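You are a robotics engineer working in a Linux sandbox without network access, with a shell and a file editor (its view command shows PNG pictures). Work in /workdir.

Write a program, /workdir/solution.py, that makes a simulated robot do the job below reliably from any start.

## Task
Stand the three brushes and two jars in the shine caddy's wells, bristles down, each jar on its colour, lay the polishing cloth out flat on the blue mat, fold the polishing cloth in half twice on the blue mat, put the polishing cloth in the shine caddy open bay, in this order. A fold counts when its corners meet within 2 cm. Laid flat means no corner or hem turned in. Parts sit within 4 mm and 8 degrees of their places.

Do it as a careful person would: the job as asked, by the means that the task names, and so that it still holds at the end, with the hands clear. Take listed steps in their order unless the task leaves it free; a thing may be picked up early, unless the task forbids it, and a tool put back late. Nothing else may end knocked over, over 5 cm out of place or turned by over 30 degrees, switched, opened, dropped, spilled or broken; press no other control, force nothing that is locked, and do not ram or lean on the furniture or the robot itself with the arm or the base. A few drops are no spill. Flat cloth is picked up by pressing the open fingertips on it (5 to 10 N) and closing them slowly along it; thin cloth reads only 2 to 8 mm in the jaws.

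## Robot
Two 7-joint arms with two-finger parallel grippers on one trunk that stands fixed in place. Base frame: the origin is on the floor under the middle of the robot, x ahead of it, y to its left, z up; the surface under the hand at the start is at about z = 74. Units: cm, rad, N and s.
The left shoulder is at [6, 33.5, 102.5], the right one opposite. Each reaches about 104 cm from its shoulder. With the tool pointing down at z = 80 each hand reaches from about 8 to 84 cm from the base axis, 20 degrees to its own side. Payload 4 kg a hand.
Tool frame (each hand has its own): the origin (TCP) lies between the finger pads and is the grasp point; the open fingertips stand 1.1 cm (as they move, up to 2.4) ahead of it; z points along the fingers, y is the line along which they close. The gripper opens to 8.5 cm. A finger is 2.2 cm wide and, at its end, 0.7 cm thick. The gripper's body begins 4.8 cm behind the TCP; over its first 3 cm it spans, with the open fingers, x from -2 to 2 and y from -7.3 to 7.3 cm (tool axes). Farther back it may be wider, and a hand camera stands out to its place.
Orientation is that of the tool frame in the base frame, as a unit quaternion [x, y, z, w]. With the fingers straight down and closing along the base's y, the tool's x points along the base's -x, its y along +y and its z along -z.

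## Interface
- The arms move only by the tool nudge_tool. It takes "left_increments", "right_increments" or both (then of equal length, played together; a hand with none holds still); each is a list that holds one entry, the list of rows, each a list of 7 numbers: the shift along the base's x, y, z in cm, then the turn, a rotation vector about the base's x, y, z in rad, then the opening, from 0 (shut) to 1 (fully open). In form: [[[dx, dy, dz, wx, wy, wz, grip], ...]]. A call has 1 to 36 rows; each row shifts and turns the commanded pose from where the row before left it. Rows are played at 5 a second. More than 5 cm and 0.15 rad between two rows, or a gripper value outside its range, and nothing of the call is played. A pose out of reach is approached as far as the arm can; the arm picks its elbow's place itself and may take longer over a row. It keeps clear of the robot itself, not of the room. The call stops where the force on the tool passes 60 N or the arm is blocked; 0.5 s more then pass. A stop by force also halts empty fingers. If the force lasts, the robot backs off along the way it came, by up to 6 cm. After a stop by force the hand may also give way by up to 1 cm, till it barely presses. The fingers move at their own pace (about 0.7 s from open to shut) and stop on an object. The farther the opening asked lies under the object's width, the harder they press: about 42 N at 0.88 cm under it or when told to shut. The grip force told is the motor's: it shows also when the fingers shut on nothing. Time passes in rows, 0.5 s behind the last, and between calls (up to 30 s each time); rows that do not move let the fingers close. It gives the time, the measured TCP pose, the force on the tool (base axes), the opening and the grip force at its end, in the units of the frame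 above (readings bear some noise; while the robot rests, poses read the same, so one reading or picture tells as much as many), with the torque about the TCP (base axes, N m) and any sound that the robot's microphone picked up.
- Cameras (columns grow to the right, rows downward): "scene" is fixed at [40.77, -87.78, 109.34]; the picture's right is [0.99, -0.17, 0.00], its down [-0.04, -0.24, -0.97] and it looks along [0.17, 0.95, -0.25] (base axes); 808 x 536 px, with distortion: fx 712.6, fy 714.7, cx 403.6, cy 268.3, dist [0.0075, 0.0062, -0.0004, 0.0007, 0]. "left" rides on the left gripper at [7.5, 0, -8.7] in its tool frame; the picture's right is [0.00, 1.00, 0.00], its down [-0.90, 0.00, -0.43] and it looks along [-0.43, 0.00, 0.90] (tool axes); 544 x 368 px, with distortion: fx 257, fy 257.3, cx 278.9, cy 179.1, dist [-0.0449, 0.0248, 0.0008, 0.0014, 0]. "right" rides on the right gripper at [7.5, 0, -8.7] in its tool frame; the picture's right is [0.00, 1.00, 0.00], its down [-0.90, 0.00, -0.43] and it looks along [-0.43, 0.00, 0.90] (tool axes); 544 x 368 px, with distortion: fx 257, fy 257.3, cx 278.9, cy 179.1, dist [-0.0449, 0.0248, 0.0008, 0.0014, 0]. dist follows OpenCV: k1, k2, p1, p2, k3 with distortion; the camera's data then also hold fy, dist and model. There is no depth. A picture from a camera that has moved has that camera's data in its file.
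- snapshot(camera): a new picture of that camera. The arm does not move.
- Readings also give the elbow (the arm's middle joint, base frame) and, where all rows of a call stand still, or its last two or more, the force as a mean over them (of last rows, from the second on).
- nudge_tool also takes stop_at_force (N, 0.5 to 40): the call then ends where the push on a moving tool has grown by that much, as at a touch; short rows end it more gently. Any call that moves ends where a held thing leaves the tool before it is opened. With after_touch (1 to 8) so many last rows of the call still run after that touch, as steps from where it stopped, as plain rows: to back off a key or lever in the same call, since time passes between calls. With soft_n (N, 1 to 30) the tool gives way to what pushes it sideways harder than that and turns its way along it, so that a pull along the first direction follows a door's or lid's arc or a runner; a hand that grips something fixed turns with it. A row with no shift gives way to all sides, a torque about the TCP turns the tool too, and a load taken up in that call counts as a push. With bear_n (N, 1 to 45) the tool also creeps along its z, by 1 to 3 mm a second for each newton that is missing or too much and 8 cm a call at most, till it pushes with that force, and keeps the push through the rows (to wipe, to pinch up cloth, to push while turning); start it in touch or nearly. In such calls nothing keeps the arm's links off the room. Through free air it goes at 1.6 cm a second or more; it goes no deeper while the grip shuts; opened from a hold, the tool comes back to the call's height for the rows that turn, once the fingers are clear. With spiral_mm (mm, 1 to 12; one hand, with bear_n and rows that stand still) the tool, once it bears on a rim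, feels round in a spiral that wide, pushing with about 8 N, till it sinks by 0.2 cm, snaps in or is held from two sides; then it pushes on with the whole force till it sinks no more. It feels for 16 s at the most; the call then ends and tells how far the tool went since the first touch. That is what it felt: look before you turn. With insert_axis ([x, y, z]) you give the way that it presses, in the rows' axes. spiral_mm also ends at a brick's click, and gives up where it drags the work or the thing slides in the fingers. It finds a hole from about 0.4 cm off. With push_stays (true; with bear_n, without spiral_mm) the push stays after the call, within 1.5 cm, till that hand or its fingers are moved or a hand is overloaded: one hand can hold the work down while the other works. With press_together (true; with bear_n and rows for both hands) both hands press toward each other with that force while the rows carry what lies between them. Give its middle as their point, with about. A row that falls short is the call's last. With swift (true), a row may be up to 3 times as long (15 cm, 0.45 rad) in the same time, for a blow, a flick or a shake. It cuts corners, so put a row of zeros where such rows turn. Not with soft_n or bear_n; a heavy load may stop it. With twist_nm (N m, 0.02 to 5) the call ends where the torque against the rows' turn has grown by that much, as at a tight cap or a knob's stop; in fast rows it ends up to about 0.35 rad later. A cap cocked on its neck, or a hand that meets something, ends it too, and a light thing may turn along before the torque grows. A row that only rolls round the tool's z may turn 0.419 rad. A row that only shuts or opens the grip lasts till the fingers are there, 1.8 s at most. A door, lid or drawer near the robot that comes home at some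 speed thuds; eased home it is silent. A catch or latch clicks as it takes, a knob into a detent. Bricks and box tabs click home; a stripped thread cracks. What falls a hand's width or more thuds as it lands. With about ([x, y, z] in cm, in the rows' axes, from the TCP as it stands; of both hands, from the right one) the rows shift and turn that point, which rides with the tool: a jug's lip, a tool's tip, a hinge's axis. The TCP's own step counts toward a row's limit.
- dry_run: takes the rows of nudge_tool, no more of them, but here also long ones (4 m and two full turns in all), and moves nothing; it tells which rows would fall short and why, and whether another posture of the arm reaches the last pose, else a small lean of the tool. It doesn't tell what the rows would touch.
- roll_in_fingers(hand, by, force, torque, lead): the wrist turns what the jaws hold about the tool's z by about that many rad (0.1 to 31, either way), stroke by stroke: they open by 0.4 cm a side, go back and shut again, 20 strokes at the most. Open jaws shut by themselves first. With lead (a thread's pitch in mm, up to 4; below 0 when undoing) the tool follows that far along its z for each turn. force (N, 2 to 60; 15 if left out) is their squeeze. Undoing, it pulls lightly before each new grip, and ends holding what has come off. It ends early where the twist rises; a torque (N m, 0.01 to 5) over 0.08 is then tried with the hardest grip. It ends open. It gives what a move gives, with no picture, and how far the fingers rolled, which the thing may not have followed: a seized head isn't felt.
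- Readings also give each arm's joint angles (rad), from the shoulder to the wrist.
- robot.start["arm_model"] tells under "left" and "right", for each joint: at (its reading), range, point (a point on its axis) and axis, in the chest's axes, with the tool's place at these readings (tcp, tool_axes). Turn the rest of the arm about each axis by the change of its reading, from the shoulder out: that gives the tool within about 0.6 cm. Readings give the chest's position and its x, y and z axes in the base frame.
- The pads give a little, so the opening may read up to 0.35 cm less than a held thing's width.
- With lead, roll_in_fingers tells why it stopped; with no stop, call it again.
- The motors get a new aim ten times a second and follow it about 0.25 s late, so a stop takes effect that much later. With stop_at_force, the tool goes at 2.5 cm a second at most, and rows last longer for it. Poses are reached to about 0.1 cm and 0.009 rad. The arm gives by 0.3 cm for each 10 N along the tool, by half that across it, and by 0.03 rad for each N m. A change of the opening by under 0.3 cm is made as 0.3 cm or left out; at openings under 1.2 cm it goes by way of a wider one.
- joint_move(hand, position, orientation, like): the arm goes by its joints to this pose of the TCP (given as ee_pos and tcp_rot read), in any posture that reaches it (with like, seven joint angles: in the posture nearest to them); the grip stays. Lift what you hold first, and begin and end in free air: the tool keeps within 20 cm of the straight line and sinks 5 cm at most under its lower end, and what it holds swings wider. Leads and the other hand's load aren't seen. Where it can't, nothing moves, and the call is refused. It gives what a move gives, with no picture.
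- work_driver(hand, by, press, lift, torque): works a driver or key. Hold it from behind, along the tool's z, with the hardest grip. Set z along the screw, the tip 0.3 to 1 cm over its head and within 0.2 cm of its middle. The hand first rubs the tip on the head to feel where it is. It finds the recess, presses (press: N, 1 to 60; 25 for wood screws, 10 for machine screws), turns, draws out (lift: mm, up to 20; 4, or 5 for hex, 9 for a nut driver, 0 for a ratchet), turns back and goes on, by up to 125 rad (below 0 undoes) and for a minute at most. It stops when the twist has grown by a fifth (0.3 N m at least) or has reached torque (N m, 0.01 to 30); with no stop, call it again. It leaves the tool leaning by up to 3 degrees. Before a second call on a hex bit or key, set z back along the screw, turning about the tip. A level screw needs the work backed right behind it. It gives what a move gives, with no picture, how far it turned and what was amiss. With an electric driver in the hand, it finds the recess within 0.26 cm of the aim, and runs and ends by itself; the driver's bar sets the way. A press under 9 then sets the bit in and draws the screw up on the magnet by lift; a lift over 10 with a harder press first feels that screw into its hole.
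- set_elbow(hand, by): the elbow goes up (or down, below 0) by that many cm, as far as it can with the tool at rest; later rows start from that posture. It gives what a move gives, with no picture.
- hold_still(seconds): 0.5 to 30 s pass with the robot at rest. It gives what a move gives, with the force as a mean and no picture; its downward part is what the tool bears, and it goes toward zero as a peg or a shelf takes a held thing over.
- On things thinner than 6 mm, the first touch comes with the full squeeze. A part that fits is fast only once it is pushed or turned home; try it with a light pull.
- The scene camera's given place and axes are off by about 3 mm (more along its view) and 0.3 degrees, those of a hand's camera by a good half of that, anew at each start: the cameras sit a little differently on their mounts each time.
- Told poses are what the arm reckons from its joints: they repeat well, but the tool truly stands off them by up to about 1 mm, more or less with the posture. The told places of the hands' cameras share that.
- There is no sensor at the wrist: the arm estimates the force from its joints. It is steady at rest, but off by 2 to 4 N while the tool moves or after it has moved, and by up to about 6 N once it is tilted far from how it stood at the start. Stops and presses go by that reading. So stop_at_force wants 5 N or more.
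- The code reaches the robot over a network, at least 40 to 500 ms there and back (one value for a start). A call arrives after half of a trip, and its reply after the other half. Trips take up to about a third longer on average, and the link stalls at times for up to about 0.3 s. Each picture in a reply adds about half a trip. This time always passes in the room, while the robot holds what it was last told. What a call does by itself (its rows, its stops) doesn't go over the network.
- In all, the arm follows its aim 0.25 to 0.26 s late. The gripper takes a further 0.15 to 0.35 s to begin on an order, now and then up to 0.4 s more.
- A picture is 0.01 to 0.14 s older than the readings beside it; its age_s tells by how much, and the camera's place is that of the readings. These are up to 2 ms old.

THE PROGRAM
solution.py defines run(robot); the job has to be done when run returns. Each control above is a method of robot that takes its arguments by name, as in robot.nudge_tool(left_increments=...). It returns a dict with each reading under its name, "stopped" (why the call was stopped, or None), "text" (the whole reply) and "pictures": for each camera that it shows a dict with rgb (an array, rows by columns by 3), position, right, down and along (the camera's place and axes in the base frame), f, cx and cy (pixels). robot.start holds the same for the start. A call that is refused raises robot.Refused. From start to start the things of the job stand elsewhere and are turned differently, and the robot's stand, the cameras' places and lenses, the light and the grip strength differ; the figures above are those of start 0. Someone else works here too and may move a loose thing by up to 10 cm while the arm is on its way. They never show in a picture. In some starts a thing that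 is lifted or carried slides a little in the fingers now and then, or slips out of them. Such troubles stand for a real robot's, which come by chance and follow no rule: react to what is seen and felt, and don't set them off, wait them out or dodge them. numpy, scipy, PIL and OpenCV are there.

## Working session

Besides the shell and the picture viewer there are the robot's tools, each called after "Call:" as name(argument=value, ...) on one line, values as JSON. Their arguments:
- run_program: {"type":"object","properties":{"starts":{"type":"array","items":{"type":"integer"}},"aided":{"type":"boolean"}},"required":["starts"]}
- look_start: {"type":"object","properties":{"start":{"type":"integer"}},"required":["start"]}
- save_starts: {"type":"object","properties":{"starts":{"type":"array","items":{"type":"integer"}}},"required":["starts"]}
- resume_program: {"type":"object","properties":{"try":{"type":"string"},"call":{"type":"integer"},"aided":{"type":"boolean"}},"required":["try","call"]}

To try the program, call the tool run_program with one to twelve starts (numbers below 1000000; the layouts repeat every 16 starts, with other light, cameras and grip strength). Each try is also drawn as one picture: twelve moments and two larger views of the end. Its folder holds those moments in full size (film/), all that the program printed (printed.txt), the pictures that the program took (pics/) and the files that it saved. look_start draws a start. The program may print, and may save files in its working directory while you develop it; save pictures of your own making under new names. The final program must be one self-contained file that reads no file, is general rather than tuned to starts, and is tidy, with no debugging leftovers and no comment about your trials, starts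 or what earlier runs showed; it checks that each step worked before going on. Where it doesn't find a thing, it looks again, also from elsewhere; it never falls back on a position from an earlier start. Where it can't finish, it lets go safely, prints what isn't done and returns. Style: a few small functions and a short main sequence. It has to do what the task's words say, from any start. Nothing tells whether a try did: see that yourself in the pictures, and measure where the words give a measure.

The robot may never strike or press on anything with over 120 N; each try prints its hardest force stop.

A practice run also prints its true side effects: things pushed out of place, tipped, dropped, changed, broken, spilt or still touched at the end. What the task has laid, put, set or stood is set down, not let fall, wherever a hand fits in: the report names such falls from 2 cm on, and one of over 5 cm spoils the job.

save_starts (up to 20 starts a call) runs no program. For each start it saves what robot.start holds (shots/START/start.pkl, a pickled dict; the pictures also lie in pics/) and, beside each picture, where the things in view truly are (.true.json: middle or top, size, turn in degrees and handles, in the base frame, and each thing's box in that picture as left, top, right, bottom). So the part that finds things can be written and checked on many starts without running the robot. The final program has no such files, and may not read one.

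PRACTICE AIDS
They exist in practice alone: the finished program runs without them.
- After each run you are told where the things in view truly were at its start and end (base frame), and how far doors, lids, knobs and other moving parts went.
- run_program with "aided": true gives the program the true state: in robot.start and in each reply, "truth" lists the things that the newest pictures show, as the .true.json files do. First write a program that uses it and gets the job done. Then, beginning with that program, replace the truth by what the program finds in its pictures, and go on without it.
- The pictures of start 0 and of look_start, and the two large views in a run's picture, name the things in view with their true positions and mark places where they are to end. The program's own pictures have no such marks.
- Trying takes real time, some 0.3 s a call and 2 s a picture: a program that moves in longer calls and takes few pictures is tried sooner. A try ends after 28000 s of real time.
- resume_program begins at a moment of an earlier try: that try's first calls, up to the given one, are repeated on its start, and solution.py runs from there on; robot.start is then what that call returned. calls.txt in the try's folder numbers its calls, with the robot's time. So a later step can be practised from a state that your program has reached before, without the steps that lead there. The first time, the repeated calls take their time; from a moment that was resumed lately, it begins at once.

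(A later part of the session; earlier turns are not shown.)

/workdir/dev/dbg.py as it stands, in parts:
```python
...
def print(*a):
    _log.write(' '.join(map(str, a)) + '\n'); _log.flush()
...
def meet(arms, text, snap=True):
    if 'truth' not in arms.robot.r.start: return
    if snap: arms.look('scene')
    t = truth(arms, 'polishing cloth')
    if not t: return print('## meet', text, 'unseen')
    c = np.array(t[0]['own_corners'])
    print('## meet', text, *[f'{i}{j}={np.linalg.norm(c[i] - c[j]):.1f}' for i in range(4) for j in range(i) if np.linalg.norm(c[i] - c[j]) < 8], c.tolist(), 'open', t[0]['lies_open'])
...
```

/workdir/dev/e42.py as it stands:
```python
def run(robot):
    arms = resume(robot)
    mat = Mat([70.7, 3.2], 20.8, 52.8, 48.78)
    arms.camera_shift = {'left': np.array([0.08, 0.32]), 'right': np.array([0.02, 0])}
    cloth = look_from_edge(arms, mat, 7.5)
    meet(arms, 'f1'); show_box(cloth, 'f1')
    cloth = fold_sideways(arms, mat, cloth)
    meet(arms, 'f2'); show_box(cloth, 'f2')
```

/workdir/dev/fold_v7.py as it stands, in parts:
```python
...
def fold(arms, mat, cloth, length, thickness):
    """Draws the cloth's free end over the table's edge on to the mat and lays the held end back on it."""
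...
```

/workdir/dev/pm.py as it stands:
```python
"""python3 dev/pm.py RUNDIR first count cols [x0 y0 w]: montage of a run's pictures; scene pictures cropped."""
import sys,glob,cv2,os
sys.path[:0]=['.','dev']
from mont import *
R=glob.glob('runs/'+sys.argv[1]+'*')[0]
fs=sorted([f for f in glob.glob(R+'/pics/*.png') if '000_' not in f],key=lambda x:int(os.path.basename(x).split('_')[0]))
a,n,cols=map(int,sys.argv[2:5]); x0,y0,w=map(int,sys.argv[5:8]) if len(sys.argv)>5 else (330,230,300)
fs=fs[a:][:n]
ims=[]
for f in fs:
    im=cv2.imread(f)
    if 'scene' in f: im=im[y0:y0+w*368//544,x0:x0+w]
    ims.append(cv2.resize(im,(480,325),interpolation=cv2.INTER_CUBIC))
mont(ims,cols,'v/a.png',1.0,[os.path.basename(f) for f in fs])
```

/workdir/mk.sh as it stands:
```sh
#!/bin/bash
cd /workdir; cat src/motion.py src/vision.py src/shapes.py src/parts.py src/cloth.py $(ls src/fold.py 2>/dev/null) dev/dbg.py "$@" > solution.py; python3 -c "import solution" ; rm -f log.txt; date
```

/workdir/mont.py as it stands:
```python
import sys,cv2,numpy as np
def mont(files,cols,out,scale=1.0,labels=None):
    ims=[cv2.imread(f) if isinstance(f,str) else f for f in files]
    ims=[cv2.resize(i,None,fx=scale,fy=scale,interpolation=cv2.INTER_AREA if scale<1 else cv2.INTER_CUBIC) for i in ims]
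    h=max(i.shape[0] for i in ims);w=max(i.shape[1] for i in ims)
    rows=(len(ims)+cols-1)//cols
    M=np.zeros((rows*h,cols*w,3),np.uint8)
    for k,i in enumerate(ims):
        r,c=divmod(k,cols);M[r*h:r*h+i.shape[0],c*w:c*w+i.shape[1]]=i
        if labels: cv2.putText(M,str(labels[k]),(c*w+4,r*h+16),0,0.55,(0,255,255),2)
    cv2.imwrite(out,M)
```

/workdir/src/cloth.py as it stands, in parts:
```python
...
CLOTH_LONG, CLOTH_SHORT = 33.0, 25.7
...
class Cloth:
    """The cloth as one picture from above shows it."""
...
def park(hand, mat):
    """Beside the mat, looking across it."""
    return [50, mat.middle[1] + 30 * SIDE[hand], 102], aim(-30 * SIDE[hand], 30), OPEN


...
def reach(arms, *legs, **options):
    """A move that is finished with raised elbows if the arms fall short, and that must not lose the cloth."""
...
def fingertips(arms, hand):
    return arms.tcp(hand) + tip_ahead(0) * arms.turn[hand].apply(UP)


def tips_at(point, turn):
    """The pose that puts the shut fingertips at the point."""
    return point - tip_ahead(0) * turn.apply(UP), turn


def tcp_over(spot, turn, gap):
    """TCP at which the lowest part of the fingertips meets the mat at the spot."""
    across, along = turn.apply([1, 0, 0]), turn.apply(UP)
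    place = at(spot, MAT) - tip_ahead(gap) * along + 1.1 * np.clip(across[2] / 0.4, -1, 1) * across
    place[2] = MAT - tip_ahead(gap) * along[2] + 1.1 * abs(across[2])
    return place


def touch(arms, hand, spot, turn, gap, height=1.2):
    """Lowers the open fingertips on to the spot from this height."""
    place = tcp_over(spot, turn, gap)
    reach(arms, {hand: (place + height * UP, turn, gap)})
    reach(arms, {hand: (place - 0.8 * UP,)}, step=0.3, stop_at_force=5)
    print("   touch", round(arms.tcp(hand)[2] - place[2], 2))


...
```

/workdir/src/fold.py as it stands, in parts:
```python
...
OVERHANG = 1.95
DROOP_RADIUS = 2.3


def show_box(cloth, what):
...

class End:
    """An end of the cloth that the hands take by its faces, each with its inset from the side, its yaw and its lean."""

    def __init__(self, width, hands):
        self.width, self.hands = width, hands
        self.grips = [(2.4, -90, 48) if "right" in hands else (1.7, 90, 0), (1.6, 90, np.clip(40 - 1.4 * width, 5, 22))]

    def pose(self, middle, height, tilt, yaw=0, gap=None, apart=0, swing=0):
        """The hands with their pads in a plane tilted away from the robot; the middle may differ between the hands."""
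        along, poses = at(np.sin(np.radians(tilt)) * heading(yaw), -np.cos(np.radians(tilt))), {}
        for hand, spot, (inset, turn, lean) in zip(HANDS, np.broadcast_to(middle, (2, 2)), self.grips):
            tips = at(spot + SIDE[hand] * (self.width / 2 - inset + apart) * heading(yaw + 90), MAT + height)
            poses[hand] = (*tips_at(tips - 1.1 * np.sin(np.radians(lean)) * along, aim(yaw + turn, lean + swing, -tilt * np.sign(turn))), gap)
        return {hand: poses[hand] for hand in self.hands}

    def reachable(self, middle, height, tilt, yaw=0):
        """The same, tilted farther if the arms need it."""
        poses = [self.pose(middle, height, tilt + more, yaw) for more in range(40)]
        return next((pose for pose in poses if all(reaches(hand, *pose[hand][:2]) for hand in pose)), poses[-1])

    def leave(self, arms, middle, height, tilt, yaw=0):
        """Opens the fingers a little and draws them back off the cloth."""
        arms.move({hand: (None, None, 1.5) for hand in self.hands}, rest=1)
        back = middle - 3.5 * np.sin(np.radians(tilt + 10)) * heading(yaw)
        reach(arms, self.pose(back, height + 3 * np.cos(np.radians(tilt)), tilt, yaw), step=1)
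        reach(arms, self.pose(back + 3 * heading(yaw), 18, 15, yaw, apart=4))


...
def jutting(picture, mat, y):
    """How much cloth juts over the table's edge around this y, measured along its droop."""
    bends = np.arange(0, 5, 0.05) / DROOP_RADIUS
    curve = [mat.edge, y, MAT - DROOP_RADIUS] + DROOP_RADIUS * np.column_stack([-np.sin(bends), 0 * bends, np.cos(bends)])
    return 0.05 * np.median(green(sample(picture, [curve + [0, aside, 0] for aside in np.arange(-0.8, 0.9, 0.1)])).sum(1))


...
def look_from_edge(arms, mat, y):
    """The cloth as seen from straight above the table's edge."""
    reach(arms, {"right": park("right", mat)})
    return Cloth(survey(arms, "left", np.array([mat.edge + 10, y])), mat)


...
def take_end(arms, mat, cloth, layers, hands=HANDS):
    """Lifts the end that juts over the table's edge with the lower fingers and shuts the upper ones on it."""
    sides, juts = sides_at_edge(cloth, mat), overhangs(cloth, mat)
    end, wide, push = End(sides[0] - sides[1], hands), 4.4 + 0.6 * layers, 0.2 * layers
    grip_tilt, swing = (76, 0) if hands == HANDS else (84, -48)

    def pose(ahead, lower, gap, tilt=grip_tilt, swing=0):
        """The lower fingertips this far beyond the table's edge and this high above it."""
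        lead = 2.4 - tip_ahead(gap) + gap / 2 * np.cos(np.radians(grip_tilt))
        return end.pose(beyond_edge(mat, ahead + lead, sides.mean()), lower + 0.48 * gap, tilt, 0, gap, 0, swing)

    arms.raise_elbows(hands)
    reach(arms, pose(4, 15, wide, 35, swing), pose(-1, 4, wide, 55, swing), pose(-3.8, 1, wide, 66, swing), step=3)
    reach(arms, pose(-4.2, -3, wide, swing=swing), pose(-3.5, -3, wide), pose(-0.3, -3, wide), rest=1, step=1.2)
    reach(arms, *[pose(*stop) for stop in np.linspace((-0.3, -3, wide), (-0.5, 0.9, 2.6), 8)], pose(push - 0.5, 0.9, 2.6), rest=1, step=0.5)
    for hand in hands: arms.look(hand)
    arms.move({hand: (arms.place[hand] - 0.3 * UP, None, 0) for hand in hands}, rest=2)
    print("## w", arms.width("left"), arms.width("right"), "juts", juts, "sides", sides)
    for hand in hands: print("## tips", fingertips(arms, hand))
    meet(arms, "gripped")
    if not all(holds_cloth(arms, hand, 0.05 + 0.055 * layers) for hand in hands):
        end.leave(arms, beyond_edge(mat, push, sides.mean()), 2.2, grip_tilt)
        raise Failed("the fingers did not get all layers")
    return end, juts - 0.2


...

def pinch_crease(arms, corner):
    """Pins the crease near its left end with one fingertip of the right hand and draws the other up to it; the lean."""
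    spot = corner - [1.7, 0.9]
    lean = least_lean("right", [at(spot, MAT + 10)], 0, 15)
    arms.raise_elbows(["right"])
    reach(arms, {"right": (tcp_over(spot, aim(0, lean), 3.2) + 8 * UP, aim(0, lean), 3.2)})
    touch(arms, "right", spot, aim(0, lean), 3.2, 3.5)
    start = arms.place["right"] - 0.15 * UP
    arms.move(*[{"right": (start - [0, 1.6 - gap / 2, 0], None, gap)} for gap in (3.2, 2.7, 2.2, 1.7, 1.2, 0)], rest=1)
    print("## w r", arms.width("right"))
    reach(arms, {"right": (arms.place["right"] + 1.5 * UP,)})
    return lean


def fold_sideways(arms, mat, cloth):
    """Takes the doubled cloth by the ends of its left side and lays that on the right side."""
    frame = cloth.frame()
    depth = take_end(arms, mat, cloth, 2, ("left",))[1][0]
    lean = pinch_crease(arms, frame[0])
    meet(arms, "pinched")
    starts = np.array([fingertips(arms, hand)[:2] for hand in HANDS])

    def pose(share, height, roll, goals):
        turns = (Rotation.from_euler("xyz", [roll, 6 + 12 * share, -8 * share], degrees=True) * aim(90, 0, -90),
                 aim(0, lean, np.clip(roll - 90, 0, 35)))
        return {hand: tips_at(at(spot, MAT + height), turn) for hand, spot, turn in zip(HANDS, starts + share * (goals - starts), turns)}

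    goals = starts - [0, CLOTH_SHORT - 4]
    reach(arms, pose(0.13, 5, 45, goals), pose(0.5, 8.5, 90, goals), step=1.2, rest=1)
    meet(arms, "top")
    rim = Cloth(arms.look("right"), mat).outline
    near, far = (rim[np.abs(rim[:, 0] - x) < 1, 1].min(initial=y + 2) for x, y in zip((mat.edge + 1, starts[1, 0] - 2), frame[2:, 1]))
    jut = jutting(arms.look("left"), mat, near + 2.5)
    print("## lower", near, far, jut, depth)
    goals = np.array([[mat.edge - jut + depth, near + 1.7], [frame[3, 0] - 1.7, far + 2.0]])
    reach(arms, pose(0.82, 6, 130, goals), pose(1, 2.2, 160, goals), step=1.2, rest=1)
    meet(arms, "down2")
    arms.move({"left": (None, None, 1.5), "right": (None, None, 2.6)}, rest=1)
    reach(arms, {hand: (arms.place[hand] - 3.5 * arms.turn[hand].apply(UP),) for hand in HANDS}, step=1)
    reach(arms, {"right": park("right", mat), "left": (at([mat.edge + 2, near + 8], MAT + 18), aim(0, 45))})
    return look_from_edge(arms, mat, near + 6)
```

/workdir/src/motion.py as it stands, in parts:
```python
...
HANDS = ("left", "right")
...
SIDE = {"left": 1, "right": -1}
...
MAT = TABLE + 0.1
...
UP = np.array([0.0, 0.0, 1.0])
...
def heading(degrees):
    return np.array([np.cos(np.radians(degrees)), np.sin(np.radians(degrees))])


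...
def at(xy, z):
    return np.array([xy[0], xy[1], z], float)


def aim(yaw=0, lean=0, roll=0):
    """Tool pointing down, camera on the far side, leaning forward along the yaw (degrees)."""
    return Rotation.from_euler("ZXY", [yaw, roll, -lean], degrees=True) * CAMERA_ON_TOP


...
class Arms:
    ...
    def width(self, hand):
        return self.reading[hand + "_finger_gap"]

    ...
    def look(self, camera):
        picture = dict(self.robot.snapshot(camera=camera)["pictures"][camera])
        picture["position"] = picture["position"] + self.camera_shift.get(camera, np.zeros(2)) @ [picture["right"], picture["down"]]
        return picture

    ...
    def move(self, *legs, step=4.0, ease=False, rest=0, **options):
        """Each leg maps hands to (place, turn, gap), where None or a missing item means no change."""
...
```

Call:
resume_program(try="082_start11", call=139, aided=true)

```text
start 11: the program crashed; ended at 263 s after 9 calls; force stops 0; side effects: none; picture: runs/085_start11/film.png
truly, at the start (base frame, cm): black cream jar middle [65.2, -23.6, 76.9], turned 0.0 degrees; brown cream jar middle [57.4, -23.6, 76.9], turned 0.0 degrees; dauber brush middle [71.8, -23.3, 78.7], turned -90.0 degrees; dauber brush middle [71.8, -31.3, 78.7], turned -90.0 degrees; shine brush middle [61.2, -31.3, 76.8], turned 0.0 degrees; polishing cloth middle [78.1, -6.7, 76.0], its own corners [[73.6, 1.4, 74.2], [69.3, -7.6, 74.5], [84.9, -9.7, 74.2], [84.1, 0.9, 74.3]], 24% lying open; blue mat top [70.8, 3.0, 74.1], turned -90.0 degrees; shine caddy open bay top [64.3, -27.3, 74.8], turned 0.0 degrees; navy cream jar middle [57.3, 26.3, 76.1], turned -90.0 degrees; thumb nut middle [55.8, -41.2, 74.7], turned -90.0 degrees; suede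 brush middle [68.3, 26.3, 76.0], turned -2.0 degrees; spacer middle [55.8, -46.8, 75.7], turned -90.0 degrees; thumb nut middle [62.0, -41.2, 74.7], turned -90.0 degrees; spacer middle [62.0, -46.8, 75.7], turned -90.0 degrees; sole brush middle [56.3, -56.5, 76.0], turned -88.0 degrees; thumb nut middle [68.2, -41.2, 74.7], turned -90.0 degrees
truly, at the end (base frame, cm): black cream jar middle [65.2, -23.6, 76.9], turned 0.0 degrees; brown cream jar middle [57.4, -23.6, 76.9], turned 0.0 degrees; dauber brush middle [71.8, -23.3, 78.7], turned -90.0 degrees; dauber brush middle [71.8, -31.3, 78.7], turned -90.0 degrees; shine brush middle [61.2, -31.3, 76.8], turned 0.0 degrees; polishing cloth middle [54.1, 7.9, 74.2], its own corners [[46.9, -4.5, 71.9], [46.8, -4.7, 72.3], [46.3, 20.6, 73.7], [46.9, 20.7, 74.0]], 49% lying open; blue mat top [70.8, 3.0, 74.1], turned -90.0 degrees; shine caddy open bay top [64.3, -27.3, 74.8], turned 0.0 degrees; navy cream jar middle [57.3, 26.3, 76.1], turned -90.0 degrees; suede brush middle [68.3, 26.3, 76.0], turned -2.0 degrees; brown carton right bottom flap middle [58.3, 40.5, 74.5], turned to -0.0 degrees (shut 90.0, open 0.0); brown carton back bottom flap middle [57.9, 44.0, 75.2], turned to 0.0 degrees (shut 90.0, open 0.0); brown carton right wall middle [67.3, 40.5, 74.5], turned to 2.0 degrees (shut 90.0, open 0.0); thumb nut middle [55.8, -41.2, 74.7], turned -90.0 degrees; brown carton back wall middle [67.3, 44.0, 75.2], turned to 178.0 degrees (shut 90.0, open 0.0); thumb nut middle [62.0, -41.2, 74.7], turned -90.0 degrees
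truly, parts that move: brown carton right bottom flap turns from 90 (shut) to 0 (open) degrees: -0 at the start, -0 to -0 on the way, -0 at the end; brown carton back bottom flap turns from 90 (shut) to 0 (open) degrees: 0 at the start, 0 to 0 on the way, 0 at the end; brown carton right wall turns from 90 (shut) to 0 (open) degrees: 2 at the start, 2 to 2 on the way, 2 at the end; brown carton back wall turns from 90 (shut) to 0 (open) degrees: 178 at the start, 178 to 178 on the way, 178 at the end
Traceback (most recent call last):
  File "solution.py", line 1358, in run
    cloth = fold_sideways(arms, mat, cloth)
  File "solution.py", line 1274, in fold_sideways
    depth = take_end(arms, mat, cloth, 2, ("left",))[1][0]
            ~~~~~~~~^^^^^^^^^^^^^^^^^^^^^^^^^^^^^^^^
  File "solution.py", line 1214, in take_end
    reach(arms, pose(4, 15, wide, 35, swing), pose(-1, 4, wide, 55, swing), pose(-3.8, 1, wide, 66, swing), step=3)
    ~~~~~^^^^^^^^^^^^^^^^^^^^^^^^^^^^^^^^^^^^^^^^^^^^^^^^^^^^^^^^^^^^^^^^^^^^^^^^^^^^^^^^^^^^^^^^^^^^^^^^^^^^^^^^^^
  File "solution.py", line 780, in reach
    raise Failed("the hands cannot get there")
<run_path>.Failed: the hands cannot get there
```

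```bash
cd /workdir && grep -v snap runs/085*/log.txt | cut -c1-260; python3 dev/pm.py 085 -12 12 4 300 260 340
```

```text
[1] t=253.7/1 r p=[50.07, -26.84, 101.99] a=[30, 30, 0] f=[-0.1, -0.4, -0.7] gap=8.52 e=[10, -28, 144] q=[1.1, 0.1, 1.3, 2.0, -0.7, 0.8, 1.1]
[2] t=254.4/1 l p=[46.6, 11.89, 110.03] a=[-20, 30, 0] f=[1.1, -1.0, 0.6] gap=8.52 e=[3, 28, 144] q=[-1.3, -0.1, -1.7, 1.8, -0.1, 0.8, 0.0]
## meet f1 10=0.5 32=0.7 [[46.9, -4.5, 71.9], [46.8, -4.7, 72.3], [46.3, 20.6, 73.7], [46.9, 20.7, 74.0]] open 0.49
## box f1 [54.5  8. ] [16.4 25.6 14.9 26.3] [0.4 0.5 0.5 0.2] [16.3 26.7] 405 [[62.9, 20.8], [46.4, 21.1], [47.0, -4.6], [61.9, -5.4]]
[5] t=255.5/3
   !! ['left hand out of reach, approached as far as the arm can: row 1']
[6] t=260.8/7 l p=[46.7, 20.91, 80.9] a=[90, -48, -58] f=[1.6, 1.3, 1.4] gap=5.64 e=[46, 28, 113] q=[-3.1, -1.3, -2.4, 2.4, -1.9, 2.1, 1.3]
   !! ['left hand out of reach, approached as far as the arm can: row 20 (row 20: joint 1, 6 at its end (1 is at the shoulder); ']
[7] t=261.6/7
   !! ['left hand out of reach, approached as far as the arm can: row 1']
[8] t=262.5/8
   !! ['right hand out of reach, approached as far as the arm can: row 1']
[9] t=263.2/8 l p=[46.7, 20.83, 80.83] a=[89, -47, -58] f=[1.6, 1.1, 1.2] gap=5.64 e=[46, 28, 113] q=[-3.1, -1.3, -2.4, 2.4, -1.9, 2.1, 1.3]
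   !! ['left hand out of reach, approached as far as the arm can: row 1 (row 1: joint 1, 6 at its end (1 is at the shoulder); sh']
```

View /workdir/v/a.png

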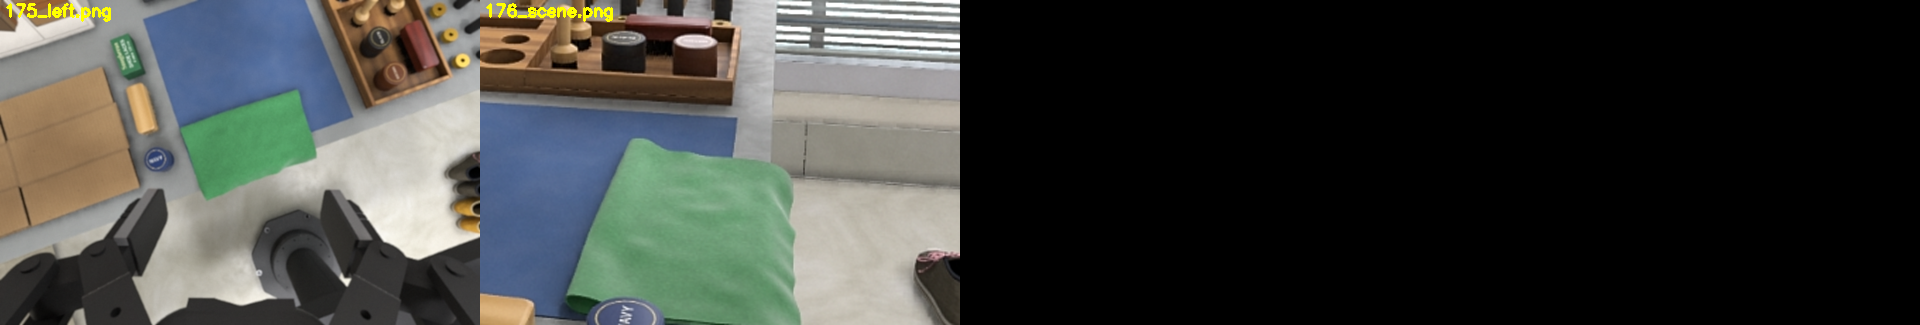

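```bash
cd /workdir && grep -v snap runs/082*/log.txt | grep -E ' r p=' | sed -E 's/f=\[[^]]*\] //g' | cut -c1-250 | head -24
```

```text
[1] t=152.9/1 r p=[49.95, -26.85, 101.96] a=[30, 30, 0] gap=8.52 e=[9, -37, 144] q=[-0.7, 0.1, -0.7, 2.0, -0.3, 0.6, 0.7]
[10] t=164.3/18 r p=[50.03, -26.81, 101.99] a=[30, 30, 0] gap=8.52 e=[9, -37, 144] q=[-0.7, 0.1, -0.7, 2.0, -0.3, 0.6, 0.7]
[19] t=175.7/32 r p=[50.03, -26.81, 101.99] a=[30, 30, 0] gap=8.52 e=[9, -37, 144] q=[-0.7, 0.1, -0.7, 2.0, -0.3, 0.6, 0.7]
[25] t=188.0/43 l p=[44.06, 15.66, 78.41] a=[-90, 49, 66] gap=5.2 e=[37, 61, 106] q=[-0.7, 1.5, -0.4, 2.5, 1.0, -1.1, 2.2] r p=[44.05, -7.59, 78.54] a=[90, 5, -66] gap=5.24 e=[26, 0, 119] q=[1.0, 1.2, -0.1, 2.4, 2.2, 1.5, -1.9]
[26] t=190.6/46 l p=[47.21, 15.66, 75.28] a=[-89, 49, 76] gap=5.2 e=[37, 61, 100] q=[-0.7, 1.6, -0.4, 2.3, 1.1, -1.2, 2.3] r p=[47.2, -7.63, 75.3] a=[91, 5, -76] gap=5.24 e=[27, 3, 110] q=[1.1, 1.4, -0.0, 2.3, 2.2, 1.7, -2.0]
[27] t=192.3/49 l p=[47.08, 15.66, 77.43] a=[-89, 49, 76] gap=5.2 e=[37, 61, 102] q=[-0.7, 1.6, -0.4, 2.4, 1.1, -1.2, 2.3] r p=[47.18, -7.63, 77.47] a=[91, 5, -76] gap=5.24 e=[26, 3, 112] q=[1.1, 1.3, -0.0, 2.3, 2.2, 1.7, -2.0]
[30] t=194.4/55 l p=[47.08, 15.66, 77.42] a=[-89, 49, 76] gap=0.2 e=[37, 61, 102] q=[-0.7, 1.6, -0.4, 2.4, 1.1, -1.2, 2.3] r p=[47.18, -7.63, 77.44] a=[90, 5, -76] gap=0.16 e=[26, 3, 112] q=[1.1, 1.3, -0.0, 2.3, 2.2, 1.7, -2.0]
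[32] t=200.3/75 l p=[45.63, 19.54, 110.54] a=[-90, 48, 10] gap=0.16 e=[22, 66, 124] q=[-1.1, 1.0, -1.9, 1.8, 0.5, 1.1, 0.9] r p=[45.65, -3.82, 110.53] a=[90, 5, -10] gap=0.16 e=[20, -31, 142] q=[0.2, 0.4, -0.7, 1.3, 0.3, 1.3, 0.7]
[33] t=206.0/92 l p=[68.55, 19.48, 87.51] a=[-90, 48, 5] gap=0.16 e=[39, 58, 107] q=[-0.6, 1.5, -1.5, 1.1, 0.7, 1.1, 1.3] r p=[68.66, -3.76, 87.51] a=[90, 5, -5] gap=0.16 e=[41, -25, 124] q=[0.2, 1.0, -0.5, 0.8, 0.4, 1.2, 1.0]
[34] t=209.0/100 l p=[75.68, 19.5, 83.4] a=[-90, 48, 9] gap=0.16 e=[43, 53, 104] q=[-0.5, 1.5, -1.5, 0.8, 0.7, 1.2, 1.5] r p=[75.62, -3.8, 83.49] a=[90, 5, -9] gap=0.16 e=[44, -23, 117] q=[0.3, 1.2, -0.5, 0.5, 0.5, 1.3, 1.1]
[36] t=213.0/112 l p=[55.39, 19.57, 85.8] a=[-90, 48, 25] gap=0.16 e=[29, 68, 110] q=[-1.0, 1.4, -1.4, 1.9, 1.0, 0.5, 1.1] r p=[55.39, -3.77, 85.82] a=[90, 5, -25] gap=0.16 e=[28, -22, 137] q=[0.5, 0.6, -0.2, 1.8, 0.8, 0.4, 0.3]
[38] t=217.7/128 l p=[47.96, 19.5, 78.9] a=[-89, 49, 70] gap=0.16 e=[34, 64, 108] q=[-0.8, 1.4, -0.5, 2.4, 1.2, -1.0, 2.0] r p=[47.96, -3.71, 78.9] a=[90, 6, -70] gap=0.16 e=[-1, 8, 108] q=[1.8, 1.4, 0.9, 2.3, -0.6, -0.7, 0.5]
[42] t=223.3/148 l p=[45.63, 19.53, 110.51] a=[-90, 48, 10] gap=0.16 e=[22, 66, 124] q=[-1.1, 1.1, -1.9, 1.8, 0.5, 1.1, 0.9] r p=[45.62, -3.84, 110.51] a=[90, 5, -10] gap=0.16 e=[13, -22, 143] q=[1.0, 0.3, 0.5, 1.4, -0.1, 1.3, 1.1]
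[43] t=229.1/165 l p=[68.54, 19.51, 87.53] a=[-90, 48, 5] gap=0.16 e=[39, 58, 107] q=[-0.6, 1.5, -1.6, 1.1, 0.7, 1.2, 1.2] r p=[68.64, -3.85, 87.48] a=[90, 5, -5] gap=0.16 e=[36, -14, 125] q=[0.6, 1.0, 0.4, 0.9, -0.5, 1.2, 1.4]
[44] t=231.8/172 l p=[75.17, 19.51, 83.47] a=[-90, 48, 6] gap=0.16 e=[43, 53, 104] q=[-0.5, 1.6, -1.5, 0.8, 0.7, 1.3, 1.4] r p=[74.41, -3.79, 83.54] a=[90, 5, -6] gap=0.16 e=[41, -16, 118] q=[0.5, 1.2, 0.4, 0.5, -0.5, 1.3, 1.3]
[46] t=235.8/184 l p=[55.4, 19.58, 85.87] a=[-90, 48, 25] gap=0.16 e=[29, 68, 109] q=[-1.0, 1.4, -1.5, 1.9, 1.1, 0.5, 1.1] r p=[55.43, -3.83, 85.85] a=[90, 5, -25] gap=0.16 e=[21, -12, 136] q=[1.0, 0.6, 0.5, 1.8, -0.4, 0.4, 1.3]
[48] t=239.0/193 l p=[47.88, 19.56, 78.95] a=[-89, 49, 70] gap=0.16 e=[35, 62, 110] q=[-0.8, 1.4, -0.4, 2.4, 1.2, -1.1, 2.0] r p=[47.97, -3.78, 78.9] a=[90, 5, -70] gap=0.16 e=[10, 6, 117] q=[1.5, 1.2, 0.5, 2.3, -0.9, -1.0, 1.0]
[52] t=241.0/201 l p=[45.55, 20.56, 76.75] a=[-89, 49, 70] gap=0.16 e=[34, 64, 106] q=[-0.8, 1.5, -0.3, 2.4, 1.2, -1.1, 2.1] r p=[45.59, -2.79, 76.69] a=[90, 5, -70] gap=0.16 e=[8, 7, 115] q=[1.5, 1.3, 0.4, 2.3, -1.0, -1.0, 1.0]
[54] t=242.4/205 l p=[45.54, 20.54, 76.76] a=[-89, 49, 70] gap=1.48 e=[34, 64, 106] q=[-0.8, 1.5, -0.3, 2.4, 1.2, -1.1, 2.1] r p=[45.59, -2.8, 76.7] a=[90, 5, -70] gap=1.48 e=[8, 7, 115] q=[1.5, 1.3, 0.4, 2.3, -1.0, -1.0, 1.0]
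[55] t=243.7/208 l p=[42.14, 20.63, 77.74] a=[-89, 49, 70] gap=1.48 e=[33, 65, 105] q=[-0.9, 1.5, -0.3, 2.5, 1.3, -1.1, 2.2] r p=[42.09, -2.82, 77.75] a=[90, 6, -70] gap=1.48 e=[4, 7, 116] q=[1.6, 1.2, 0.4, 2.3, -1.1, -1.0, 1.0]
[56] t=247.4/211 l p=[46.7, 24.55, 94.35] a=[-90, 48, 15] gap=1.48 e=[19, 70, 118] q=[-1.2, 1.2, -1.6, 2.0, 0.6, 0.8, 1.2] r p=[46.79, -6.77, 94.48] a=[90, 5, -15] gap=1.48 e=[12, -15, 140] q=[1.3, 0.5, 0.9, 1.8, -0.5, 0.8, 1.5]
[57] t=249.5/213 r p=[50.04, -26.85, 101.99] a=[30, 30, 0] gap=8.52 e=[10, -28, 144] q=[1.1, 0.1, 1.3, 2.0, -0.7, 0.8, 1.1]
```

```bash
cd /workdir && python3 - <<'EOF'
s = open('src/fold.py').read()
def block(text, start, end):
    i = text.index(start); j = text.index(end, i) if end else None
    return text[i:j]
s = s.replace(block(s, 'class End:', '    def reachable'), '''class End:
    """An end of the cloth that is taken by its faces: at both corners, or by the right hand alone at the left one."""

    def __init__(self, width, hands):
        self.width, self.hands = width, hands
        self.aside = {"left": width / 2 - 2.4, "right": (1.6 - width / 2) * (1 if hands == HANDS else -1)}
        self.lean = {"left": 48, "right": np.clip(40 - 1.4 * width, 5, 22) if hands == HANDS else 20}

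    def pose(self, middle, height, tilt, yaw=0, gap=None, apart=0):
        """The hands with their pads in a plane tilted away from the robot; the middle may differ between the hands."""
        along, poses = at(np.sin(np.radians(tilt)) * heading(yaw), -np.cos(np.radians(tilt))), {}
        for hand, spot in zip(HANDS, np.broadcast_to(middle, (2, 2))):
            tips = at(spot + (self.aside[hand] + SIDE[hand] * apart) * heading(yaw + 90), MAT + height)
            turn = aim(yaw - 90 * SIDE[hand], self.lean[hand], tilt * SIDE[hand])
            poses[hand] = (*tips_at(tips - 1.1 * np.sin(np.radians(self.lean[hand])) * along, turn), gap)
        return {hand: poses[hand] for hand in self.hands}

''')
s = s.replace("    grip_tilt, swing = (76, 0) if hands == HANDS else (84, -48)\n", "")
s = s.replace("def pose(ahead, lower, gap, tilt=grip_tilt, swing=0):", "def pose(ahead, lower, gap, tilt=GRIP_TILT):")
s = s.replace("lower + 0.48 * gap, tilt, 0, gap, 0, swing)", "lower + 0.47 * gap, tilt, 0, gap)").replace('grip_tilt', 'GRIP_TILT')
s = s.replace("pose(4, 15, wide, 35, swing), pose(-1, 4, wide, 55, swing), pose(-3.8, 1, wide, 66, swing), step=3)", "pose(4, 15, wide, 35), pose(-1, 4, wide, 55), pose(-3.6, 1, wide, 66), step=3)")
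s = s.replace("pose(-4.2, -3, wide, swing=swing), pose(-3.5, -3, wide)", "pose(-3.7, -3, wide)")
s = s.replace('DROOP_RADIUS = 2.3\n', 'DROOP_RADIUS = 2.3\nGRIP_TILT = 76\n')
s = s.replace(block(s, 'def pinch_crease', None), '''def pinch_crease(arms, corner):
    """Pins the crease near its left end with one fingertip of the left hand and draws the other up to it."""
    spot, turn = corner - [1.7, 0.9], aim(0, 10)
    reach(arms, {"left": (tcp_over(spot, turn, 3.2) + 8 * UP, turn, 3.2)})
    touch(arms, "left", spot, turn, 3.2, 3.5)
    start = arms.place["left"] - 0.15 * UP
    arms.move(*[{"left": (start - [0, 1.6 - gap / 2, 0], None, gap)} for gap in (3.2, 2.7, 2.2, 1.7, 1.2, 0)], rest=1)
    print("## w l", arms.width("left"))
    reach(arms, {"left": (arms.place["left"] + 1.5 * UP,)})


def fold_sideways(arms, mat, cloth):
    """Takes the doubled cloth by the ends of its left side and lays that on the right side."""
    frame = cloth.frame()
    reach(arms, {"left": park("left", mat)})
    depth = take_end(arms, mat, cloth, 2, ("right",))[1][0]
    pinch_crease(arms, frame[0])
    meet(arms, "pinched")
    starts = np.array([fingertips(arms, hand)[:2] for hand in HANDS])

    def pose(share, height, roll, goals):
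        turns = (aim(0, 10, np.clip(roll - 90, 0, 35)),
                 Rotation.from_euler("xyz", [roll, 14, 20 - 35 * share], degrees=True) * aim(90, 0, -90))
        return {hand: tips_at(at(spot, MAT + height), turn) for hand, spot, turn in zip(HANDS, starts + share * (goals - starts), turns)}

    goals = starts - [0, CLOTH_SHORT - 4]
    reach(arms, pose(0.13, 5, 45, goals), pose(0.5, 8.5, 90, goals), step=1.2, rest=1)
    meet(arms, "top")
    rim = Cloth(arms.look("left"), mat).outline
    far, near = (rim[np.abs(rim[:, 0] - x) < 1, 1].min(initial=y + 2) for x, y in zip((starts[0, 0] - 2, mat.edge + 1), frame[[3, 2], 1]))
    jut = jutting(arms.look("right"), mat, near + 2.5)
    print("## lower", near, far, jut, depth)
    goals = np.array([[frame[3, 0] - 1.7, far + 2.0], [mat.edge - jut + depth, near + 1.6]])
    reach(arms, pose(0.82, 6, 130, goals), pose(1, 2.2, 160, goals), step=1.2, rest=1)
    meet(arms, "down2")
    arms.move({"left": (None, None, 2.6), "right": (None, None, 1.5)}, rest=1)
    reach(arms, {hand: (arms.place[hand] - 3.5 * arms.turn[hand].apply(UP),) for hand in HANDS}, step=1)
    reach(arms, {"left": (arms.place["left"] + [0, 14, 14], aim(0, 20)), "right": (at([mat.edge, near - 6], MAT + 16), aim(0, 50))})
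    return look_from_edge(arms, mat, near + 6)
''')
open('src/fold.py', 'w').write(s)
EOF
./mk.sh dev/e42.py
```

```text
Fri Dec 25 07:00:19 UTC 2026
```

Call:
resume_program(try="082_start11", call=139, aided=true)

```text
start 11: the program crashed; ended at 295 s after 29 calls; force stops 0; side effects: polishing cloth is still touched; picture: runs/086_start11/film.png
truly, at the start (base frame, cm): black cream jar middle [65.2, -23.6, 76.9], turned 0.0 degrees; brown cream jar middle [57.4, -23.6, 76.9], turned 0.0 degrees; dauber brush middle [71.8, -23.3, 78.7], turned -90.0 degrees; dauber brush middle [71.8, -31.3, 78.7], turned -90.0 degrees; shine brush middle [61.2, -31.3, 76.8], turned 0.0 degrees; polishing cloth middle [78.1, -6.7, 76.0], its own corners [[73.6, 1.4, 74.2], [69.3, -7.6, 74.5], [84.9, -9.7, 74.2], [84.1, 0.9, 74.3]], 24% lying open; blue mat top [70.8, 3.0, 74.1], turned -90.0 degrees; shine caddy open bay top [64.3, -27.3, 74.8], turned 0.0 degrees; navy cream jar middle [57.3, 26.3, 76.1], turned -90.0 degrees; thumb nut middle [55.8, -41.2, 74.7], turned -90.0 degrees; suede brush middle [68.3, 26.3, 76.0], turned -2.0 degrees; spacer middle [55.8, -46.8, 75.7], turned -90.0 degrees; thumb nut middle [62.0, -41.2, 74.7], turned -90.0 degrees; spacer middle [62.0, -46.8, 75.7], turned -90.0 degrees; sole brush middle [56.3, -56.5, 76.0], turned -88.0 degrees; thumb nut middle [68.2, -41.2, 74.7], turned -90.0 degrees
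truly, at the end (base frame, cm): black cream jar middle [65.2, -23.6, 76.9], turned 0.0 degrees; brown cream jar middle [57.4, -23.6, 76.9], turned 0.0 degrees; dauber brush middle [71.8, -23.3, 78.7], turned -90.0 degrees; dauber brush middle [71.8, -31.3, 78.7], turned -90.0 degrees; shine brush middle [61.2, -31.3, 76.8], turned 0.0 degrees; polishing cloth middle [54.1, 1.6, 74.5], its own corners [[46.8, -4.2, 72.2], [46.8, -4.5, 72.7], [46.9, -2.9, 77.4], [47.0, -3.5, 77.1]], 26% lying open; blue mat top [70.8, 3.0, 74.1], turned -90.0 degrees; shine caddy middle [71.0, -27.3, 75.4], turned 0.0 degrees; navy cream jar middle [57.3, 26.3, 76.1], turned -90.0 degrees; suede brush middle [68.3, 26.3, 76.0], turned -2.0 degrees; thumb nut middle [55.8, -41.2, 74.7], turned -90.0 degrees; thumb nut middle [68.2, -41.2, 74.7], turned -90.0 degrees; shiny stud middle [95.3, -17.0, 76.7], turned -90.0 degrees; lace box middle [81.0, 26.3, 75.3], turned 2.0 degrees; shiny stud middle [95.4, 4.8, 90.8], turned -90.0 degrees; football boot middle [98.3, 6.1, 82.0], turned -90.0 degrees
truly, parts that move: brown carton right bottom flap turns from 90 (shut) to 0 (open) degrees: -0 at the start, -0 to -0 on the way, -0 at the end; brown carton back bottom flap turns from 90 (shut) to 0 (open) degrees: 0 at the start, 0 to 0 on the way, 0 at the end; brown carton right wall turns from 90 (shut) to 0 (open) degrees: 2 at the start, 2 to 2 on the way, 2 at the end; brown carton back wall turns from 90 (shut) to 0 (open) degrees: 178 at the start, 178 to 178 on the way, 178 at the end; brown carton right top flap turns from 90 (shut) to 0 (open) degrees: -0 at the start, -0 to -0 on the way, -0 at the end
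Traceback (most recent call last):
  File "solution.py", line 1358, in run
    cloth = fold_sideways(arms, mat, cloth)
  File "solution.py", line 1295, in fold_sideways
    reach(arms, {hand: (arms.place[hand] - 3.5 * arms.turn[hand].apply(UP),) for hand in HANDS}, step=1)
    ~~~~~^^^^^^^^^^^^^^^^^^^^^^^^^^^^^^^^^^^^^^^^^^^^^^^^^^^^^^^^^^^^^^^^^^^^^^^^^^^^^^^^^^^^^^^^^^^^^^^
  File "solution.py", line 780, in reach
    raise Failed("the hands cannot get there")
<run_path>.Failed: the hands cannot get there
```

```bash
cd /workdir && grep -v snap runs/086*/log.txt | sed -E 's/f=\[[^]]*\] //g'| cut -c1-260; python3 dev/pm.py 086 -12 12 4 300 260 340
```

```text
[1] t=253.7/1 r p=[50.07, -26.84, 101.99] a=[30, 30, 0] gap=8.52 e=[10, -28, 144] q=[1.1, 0.1, 1.3, 2.0, -0.7, 0.8, 1.1]
[2] t=254.4/1 l p=[46.65, 11.89, 110.02] a=[-20, 30, 0] gap=8.52 e=[4, 28, 144] q=[-1.3, -0.1, -1.7, 1.8, -0.1, 0.8, 0.0]
## meet f1 10=0.5 32=0.7 [[46.9, -4.5, 71.9], [46.8, -4.7, 72.3], [46.3, 20.6, 73.7], [46.9, 20.7, 74.0]] open 0.49
## box f1 [54.6  8. ] [16.4 25.6 14.9 26.3] [0.5 0.5 0.5 0.2] [16.3 26.7] 405 [[62.9, 20.8], [46.5, 21.1], [47.0, -4.6], [61.9, -5.4]]
[5] t=257.1/6 l p=[50.07, 33.14, 101.91] a=[-30, 30, 0] gap=8.52 e=[14, 25, 143] q=[-2.4, -0.3, -1.9, 2.0, -0.9, 1.0, 1.5]
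[6] t=258.0/6
   !! ['right hand out of reach, approached as far as the arm can: row 1']
[7] t=263.1/11 r p=[44.17, 18.58, 78.88] a=[90, 20, -66] gap=5.6 e=[3, 6, 119] q=[1.7, 1.2, 0.5, 1.9, -1.0, -0.7, 1.2]
[8] t=265.3/12 r p=[47.23, 18.66, 74.32] a=[90, 20, -76] gap=5.6 e=[3, 8, 108] q=[1.7, 1.4, 0.6, 1.8, -1.1, -0.8, 1.2]
[9] t=267.8/18 r p=[46.68, 18.61, 76.81] a=[90, 20, -76] gap=2.64 e=[2, 8, 111] q=[1.7, 1.4, 0.6, 1.8, -1.1, -0.8, 1.2]
[11] t=269.1/23 r p=[46.67, 18.61, 76.54] a=[90, 20, -76] gap=0.24 e=[2, 8, 111] q=[1.7, 1.4, 0.6, 1.8, -1.1, -0.8, 1.2]
## w 8.52 0.24 juts [2.48 1.98] sides [21.1 -4.8]
## tips [48.86 19.43 75.99]
## meet gripped 10=0.5 32=0.9 [[46.5, -4.4, 72.2], [46.5, -4.7, 72.6], [46.7, 20.3, 76.5], [47.5, 20.7, 76.2]] open 0.5
[13] t=271.2/31 l p=[61.35, 19.86, 84.41] a=[0, 10, 0] gap=3.2 e=[29, 7, 126] q=[-2.3, -1.0, -2.0, 1.5, -1.0, 1.1, 0.5]
[14] t=272.9/35 l p=[61.34, 19.74, 79.96] a=[0, 10, 0] gap=3.2 e=[31, 6, 124] q=[-2.4, -1.0, -2.1, 1.6, -1.1, 1.0, 0.6]
[15] t=276.2/46 STOP l p=[61.41, 19.7, 76.74] a=[0, 10, 0] gap=3.2 e=[32, 6, 122] q=[-2.4, -1.1, -2.1, 1.6, -1.1, 0.9, 0.6]
   touch 0.27
[16] t=278.1/53 l p=[61.39, 18.39, 76.82] a=[0, 10, 0] gap=0.32 e=[31, 5, 122] q=[-2.4, -1.1, -2.1, 1.6, -1.1, 1.0, 0.6]
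## w l 0.32
[17] t=279.6/59 l p=[61.32, 18.26, 78.01] a=[0, 10, 0] gap=0.32 e=[31, 5, 122] q=[-2.3, -1.1, -2.1, 1.6, -1.1, 1.0, 0.5]
## meet pinched 10=0.6 32=0.9 [[46.8, -4.1, 72.2], [46.8, -4.4, 72.7], [46.7, 20.3, 76.5], [47.5, 20.7, 76.2]] open 0.48
[19] t=283.2/78 l p=[61.17, 7.6, 84.91] a=[0, 10, 0] gap=0.32 e=[26, 2, 123] q=[-2.2, -1.0, -2.0, 1.3, -1.0, 1.2, 0.2] r p=[46.71, 8.47, 83.2] a=[3, 76, 0] gap=0.24 e=[8, 5, 121] q=[1.5, 1.1, 0.3, 1.9, -1.4, -1.0, 0.1]
## meet top 10=0.6 32=1.0 [[46.8, -4.2, 72.2], [46.8, -4.5, 72.7], [47.6, 8.5, 84.2], [48.6, 8.7, 84.4]] open 0.29
## lower -4.499999999999993 -5.399999999999999 0.0 2.2799999999999967
[23] t=287.2/99 l p=[59.67, -4.51, 78.19] a=[-1, 9, 35] gap=0.32 e=[31, 0, 104] q=[-2.3, -1.5, -2.1, 0.2, -0.5, 1.8, -0.6] r p=[48.89, -2.28, 76.92] a=[-49, 54, 66] gap=0.24 e=[13, 7, 115] q=[1.4, 1.3, 0.3, 1.9, -1.6, -1.1, -1.2]
## meet down2 10=0.6 20=5.4 21=5.0 30=5.8 31=5.4 32=1.3 [[46.7, -4.2, 72.4], [46.7, -4.5, 72.9], [49.2, -3.5, 77.1], [50.1, -4.4, 77.1]] open 0.23
[25] t=288.8/107 l p=[59.67, -4.51, 78.19] a=[-1, 9, 35] gap=2.64 e=[31, 0, 105] q=[-2.3, -1.5, -2.1, 0.2, -0.5, 1.8, -0.6] r p=[48.89, -2.28, 76.92] a=[-49, 54, 66] gap=1.44 e=[13, 7, 115] q=[1.4, 1.3, 0.3, 1.9, -1.6, -1.1, -1.2]
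[26] t=290.4/112 l p=[59.32, -5.38, 79.62] a=[0, 10, 35] gap=2.64 e=[32, 0, 104] q=[-2.3, -1.5, -2.1, 0.1, -0.5, 1.9, -0.6] r p=[46.51, -1.63, 77.53] a=[-49, 54, 66] gap=1.44 e=[11, 7, 116] q=[1.5, 1.2, 0.2, 1.9, -1.7, -1.1, -1.2]
   !! ['left hand out of reach, approached as far as the arm can: row 3 (row 3: joint 4 at its end (1 is at the shoulder); short']
[27] t=292.8/119
   !! ['left hand out of reach, approached as far as the arm can: row 1']
[28] t=293.9/123
   !! ['right hand out of reach, approached as far as the arm can: row 1']
[29] t=294.7/126 l p=[59.18, -5.6, 79.96] a=[0, 10, 35] gap=2.64 e=[33, 0, 104] q=[-2.3, -1.5, -2.1, 0.0, -0.5, 1.9, -0.7] r p=[45.93, -1.53, 77.63] a=[-49, 54, 66] gap=1.44 e=[15, 6, 116] q=[1.4, 1.2, 0.1, 1.9, -1.6, -1.3, -1.2]
   !! ['left hand out of reach, approached as far as the arm can: row 1 (row 1: joint 4 at its end (1 is at the shoulder); short']
```

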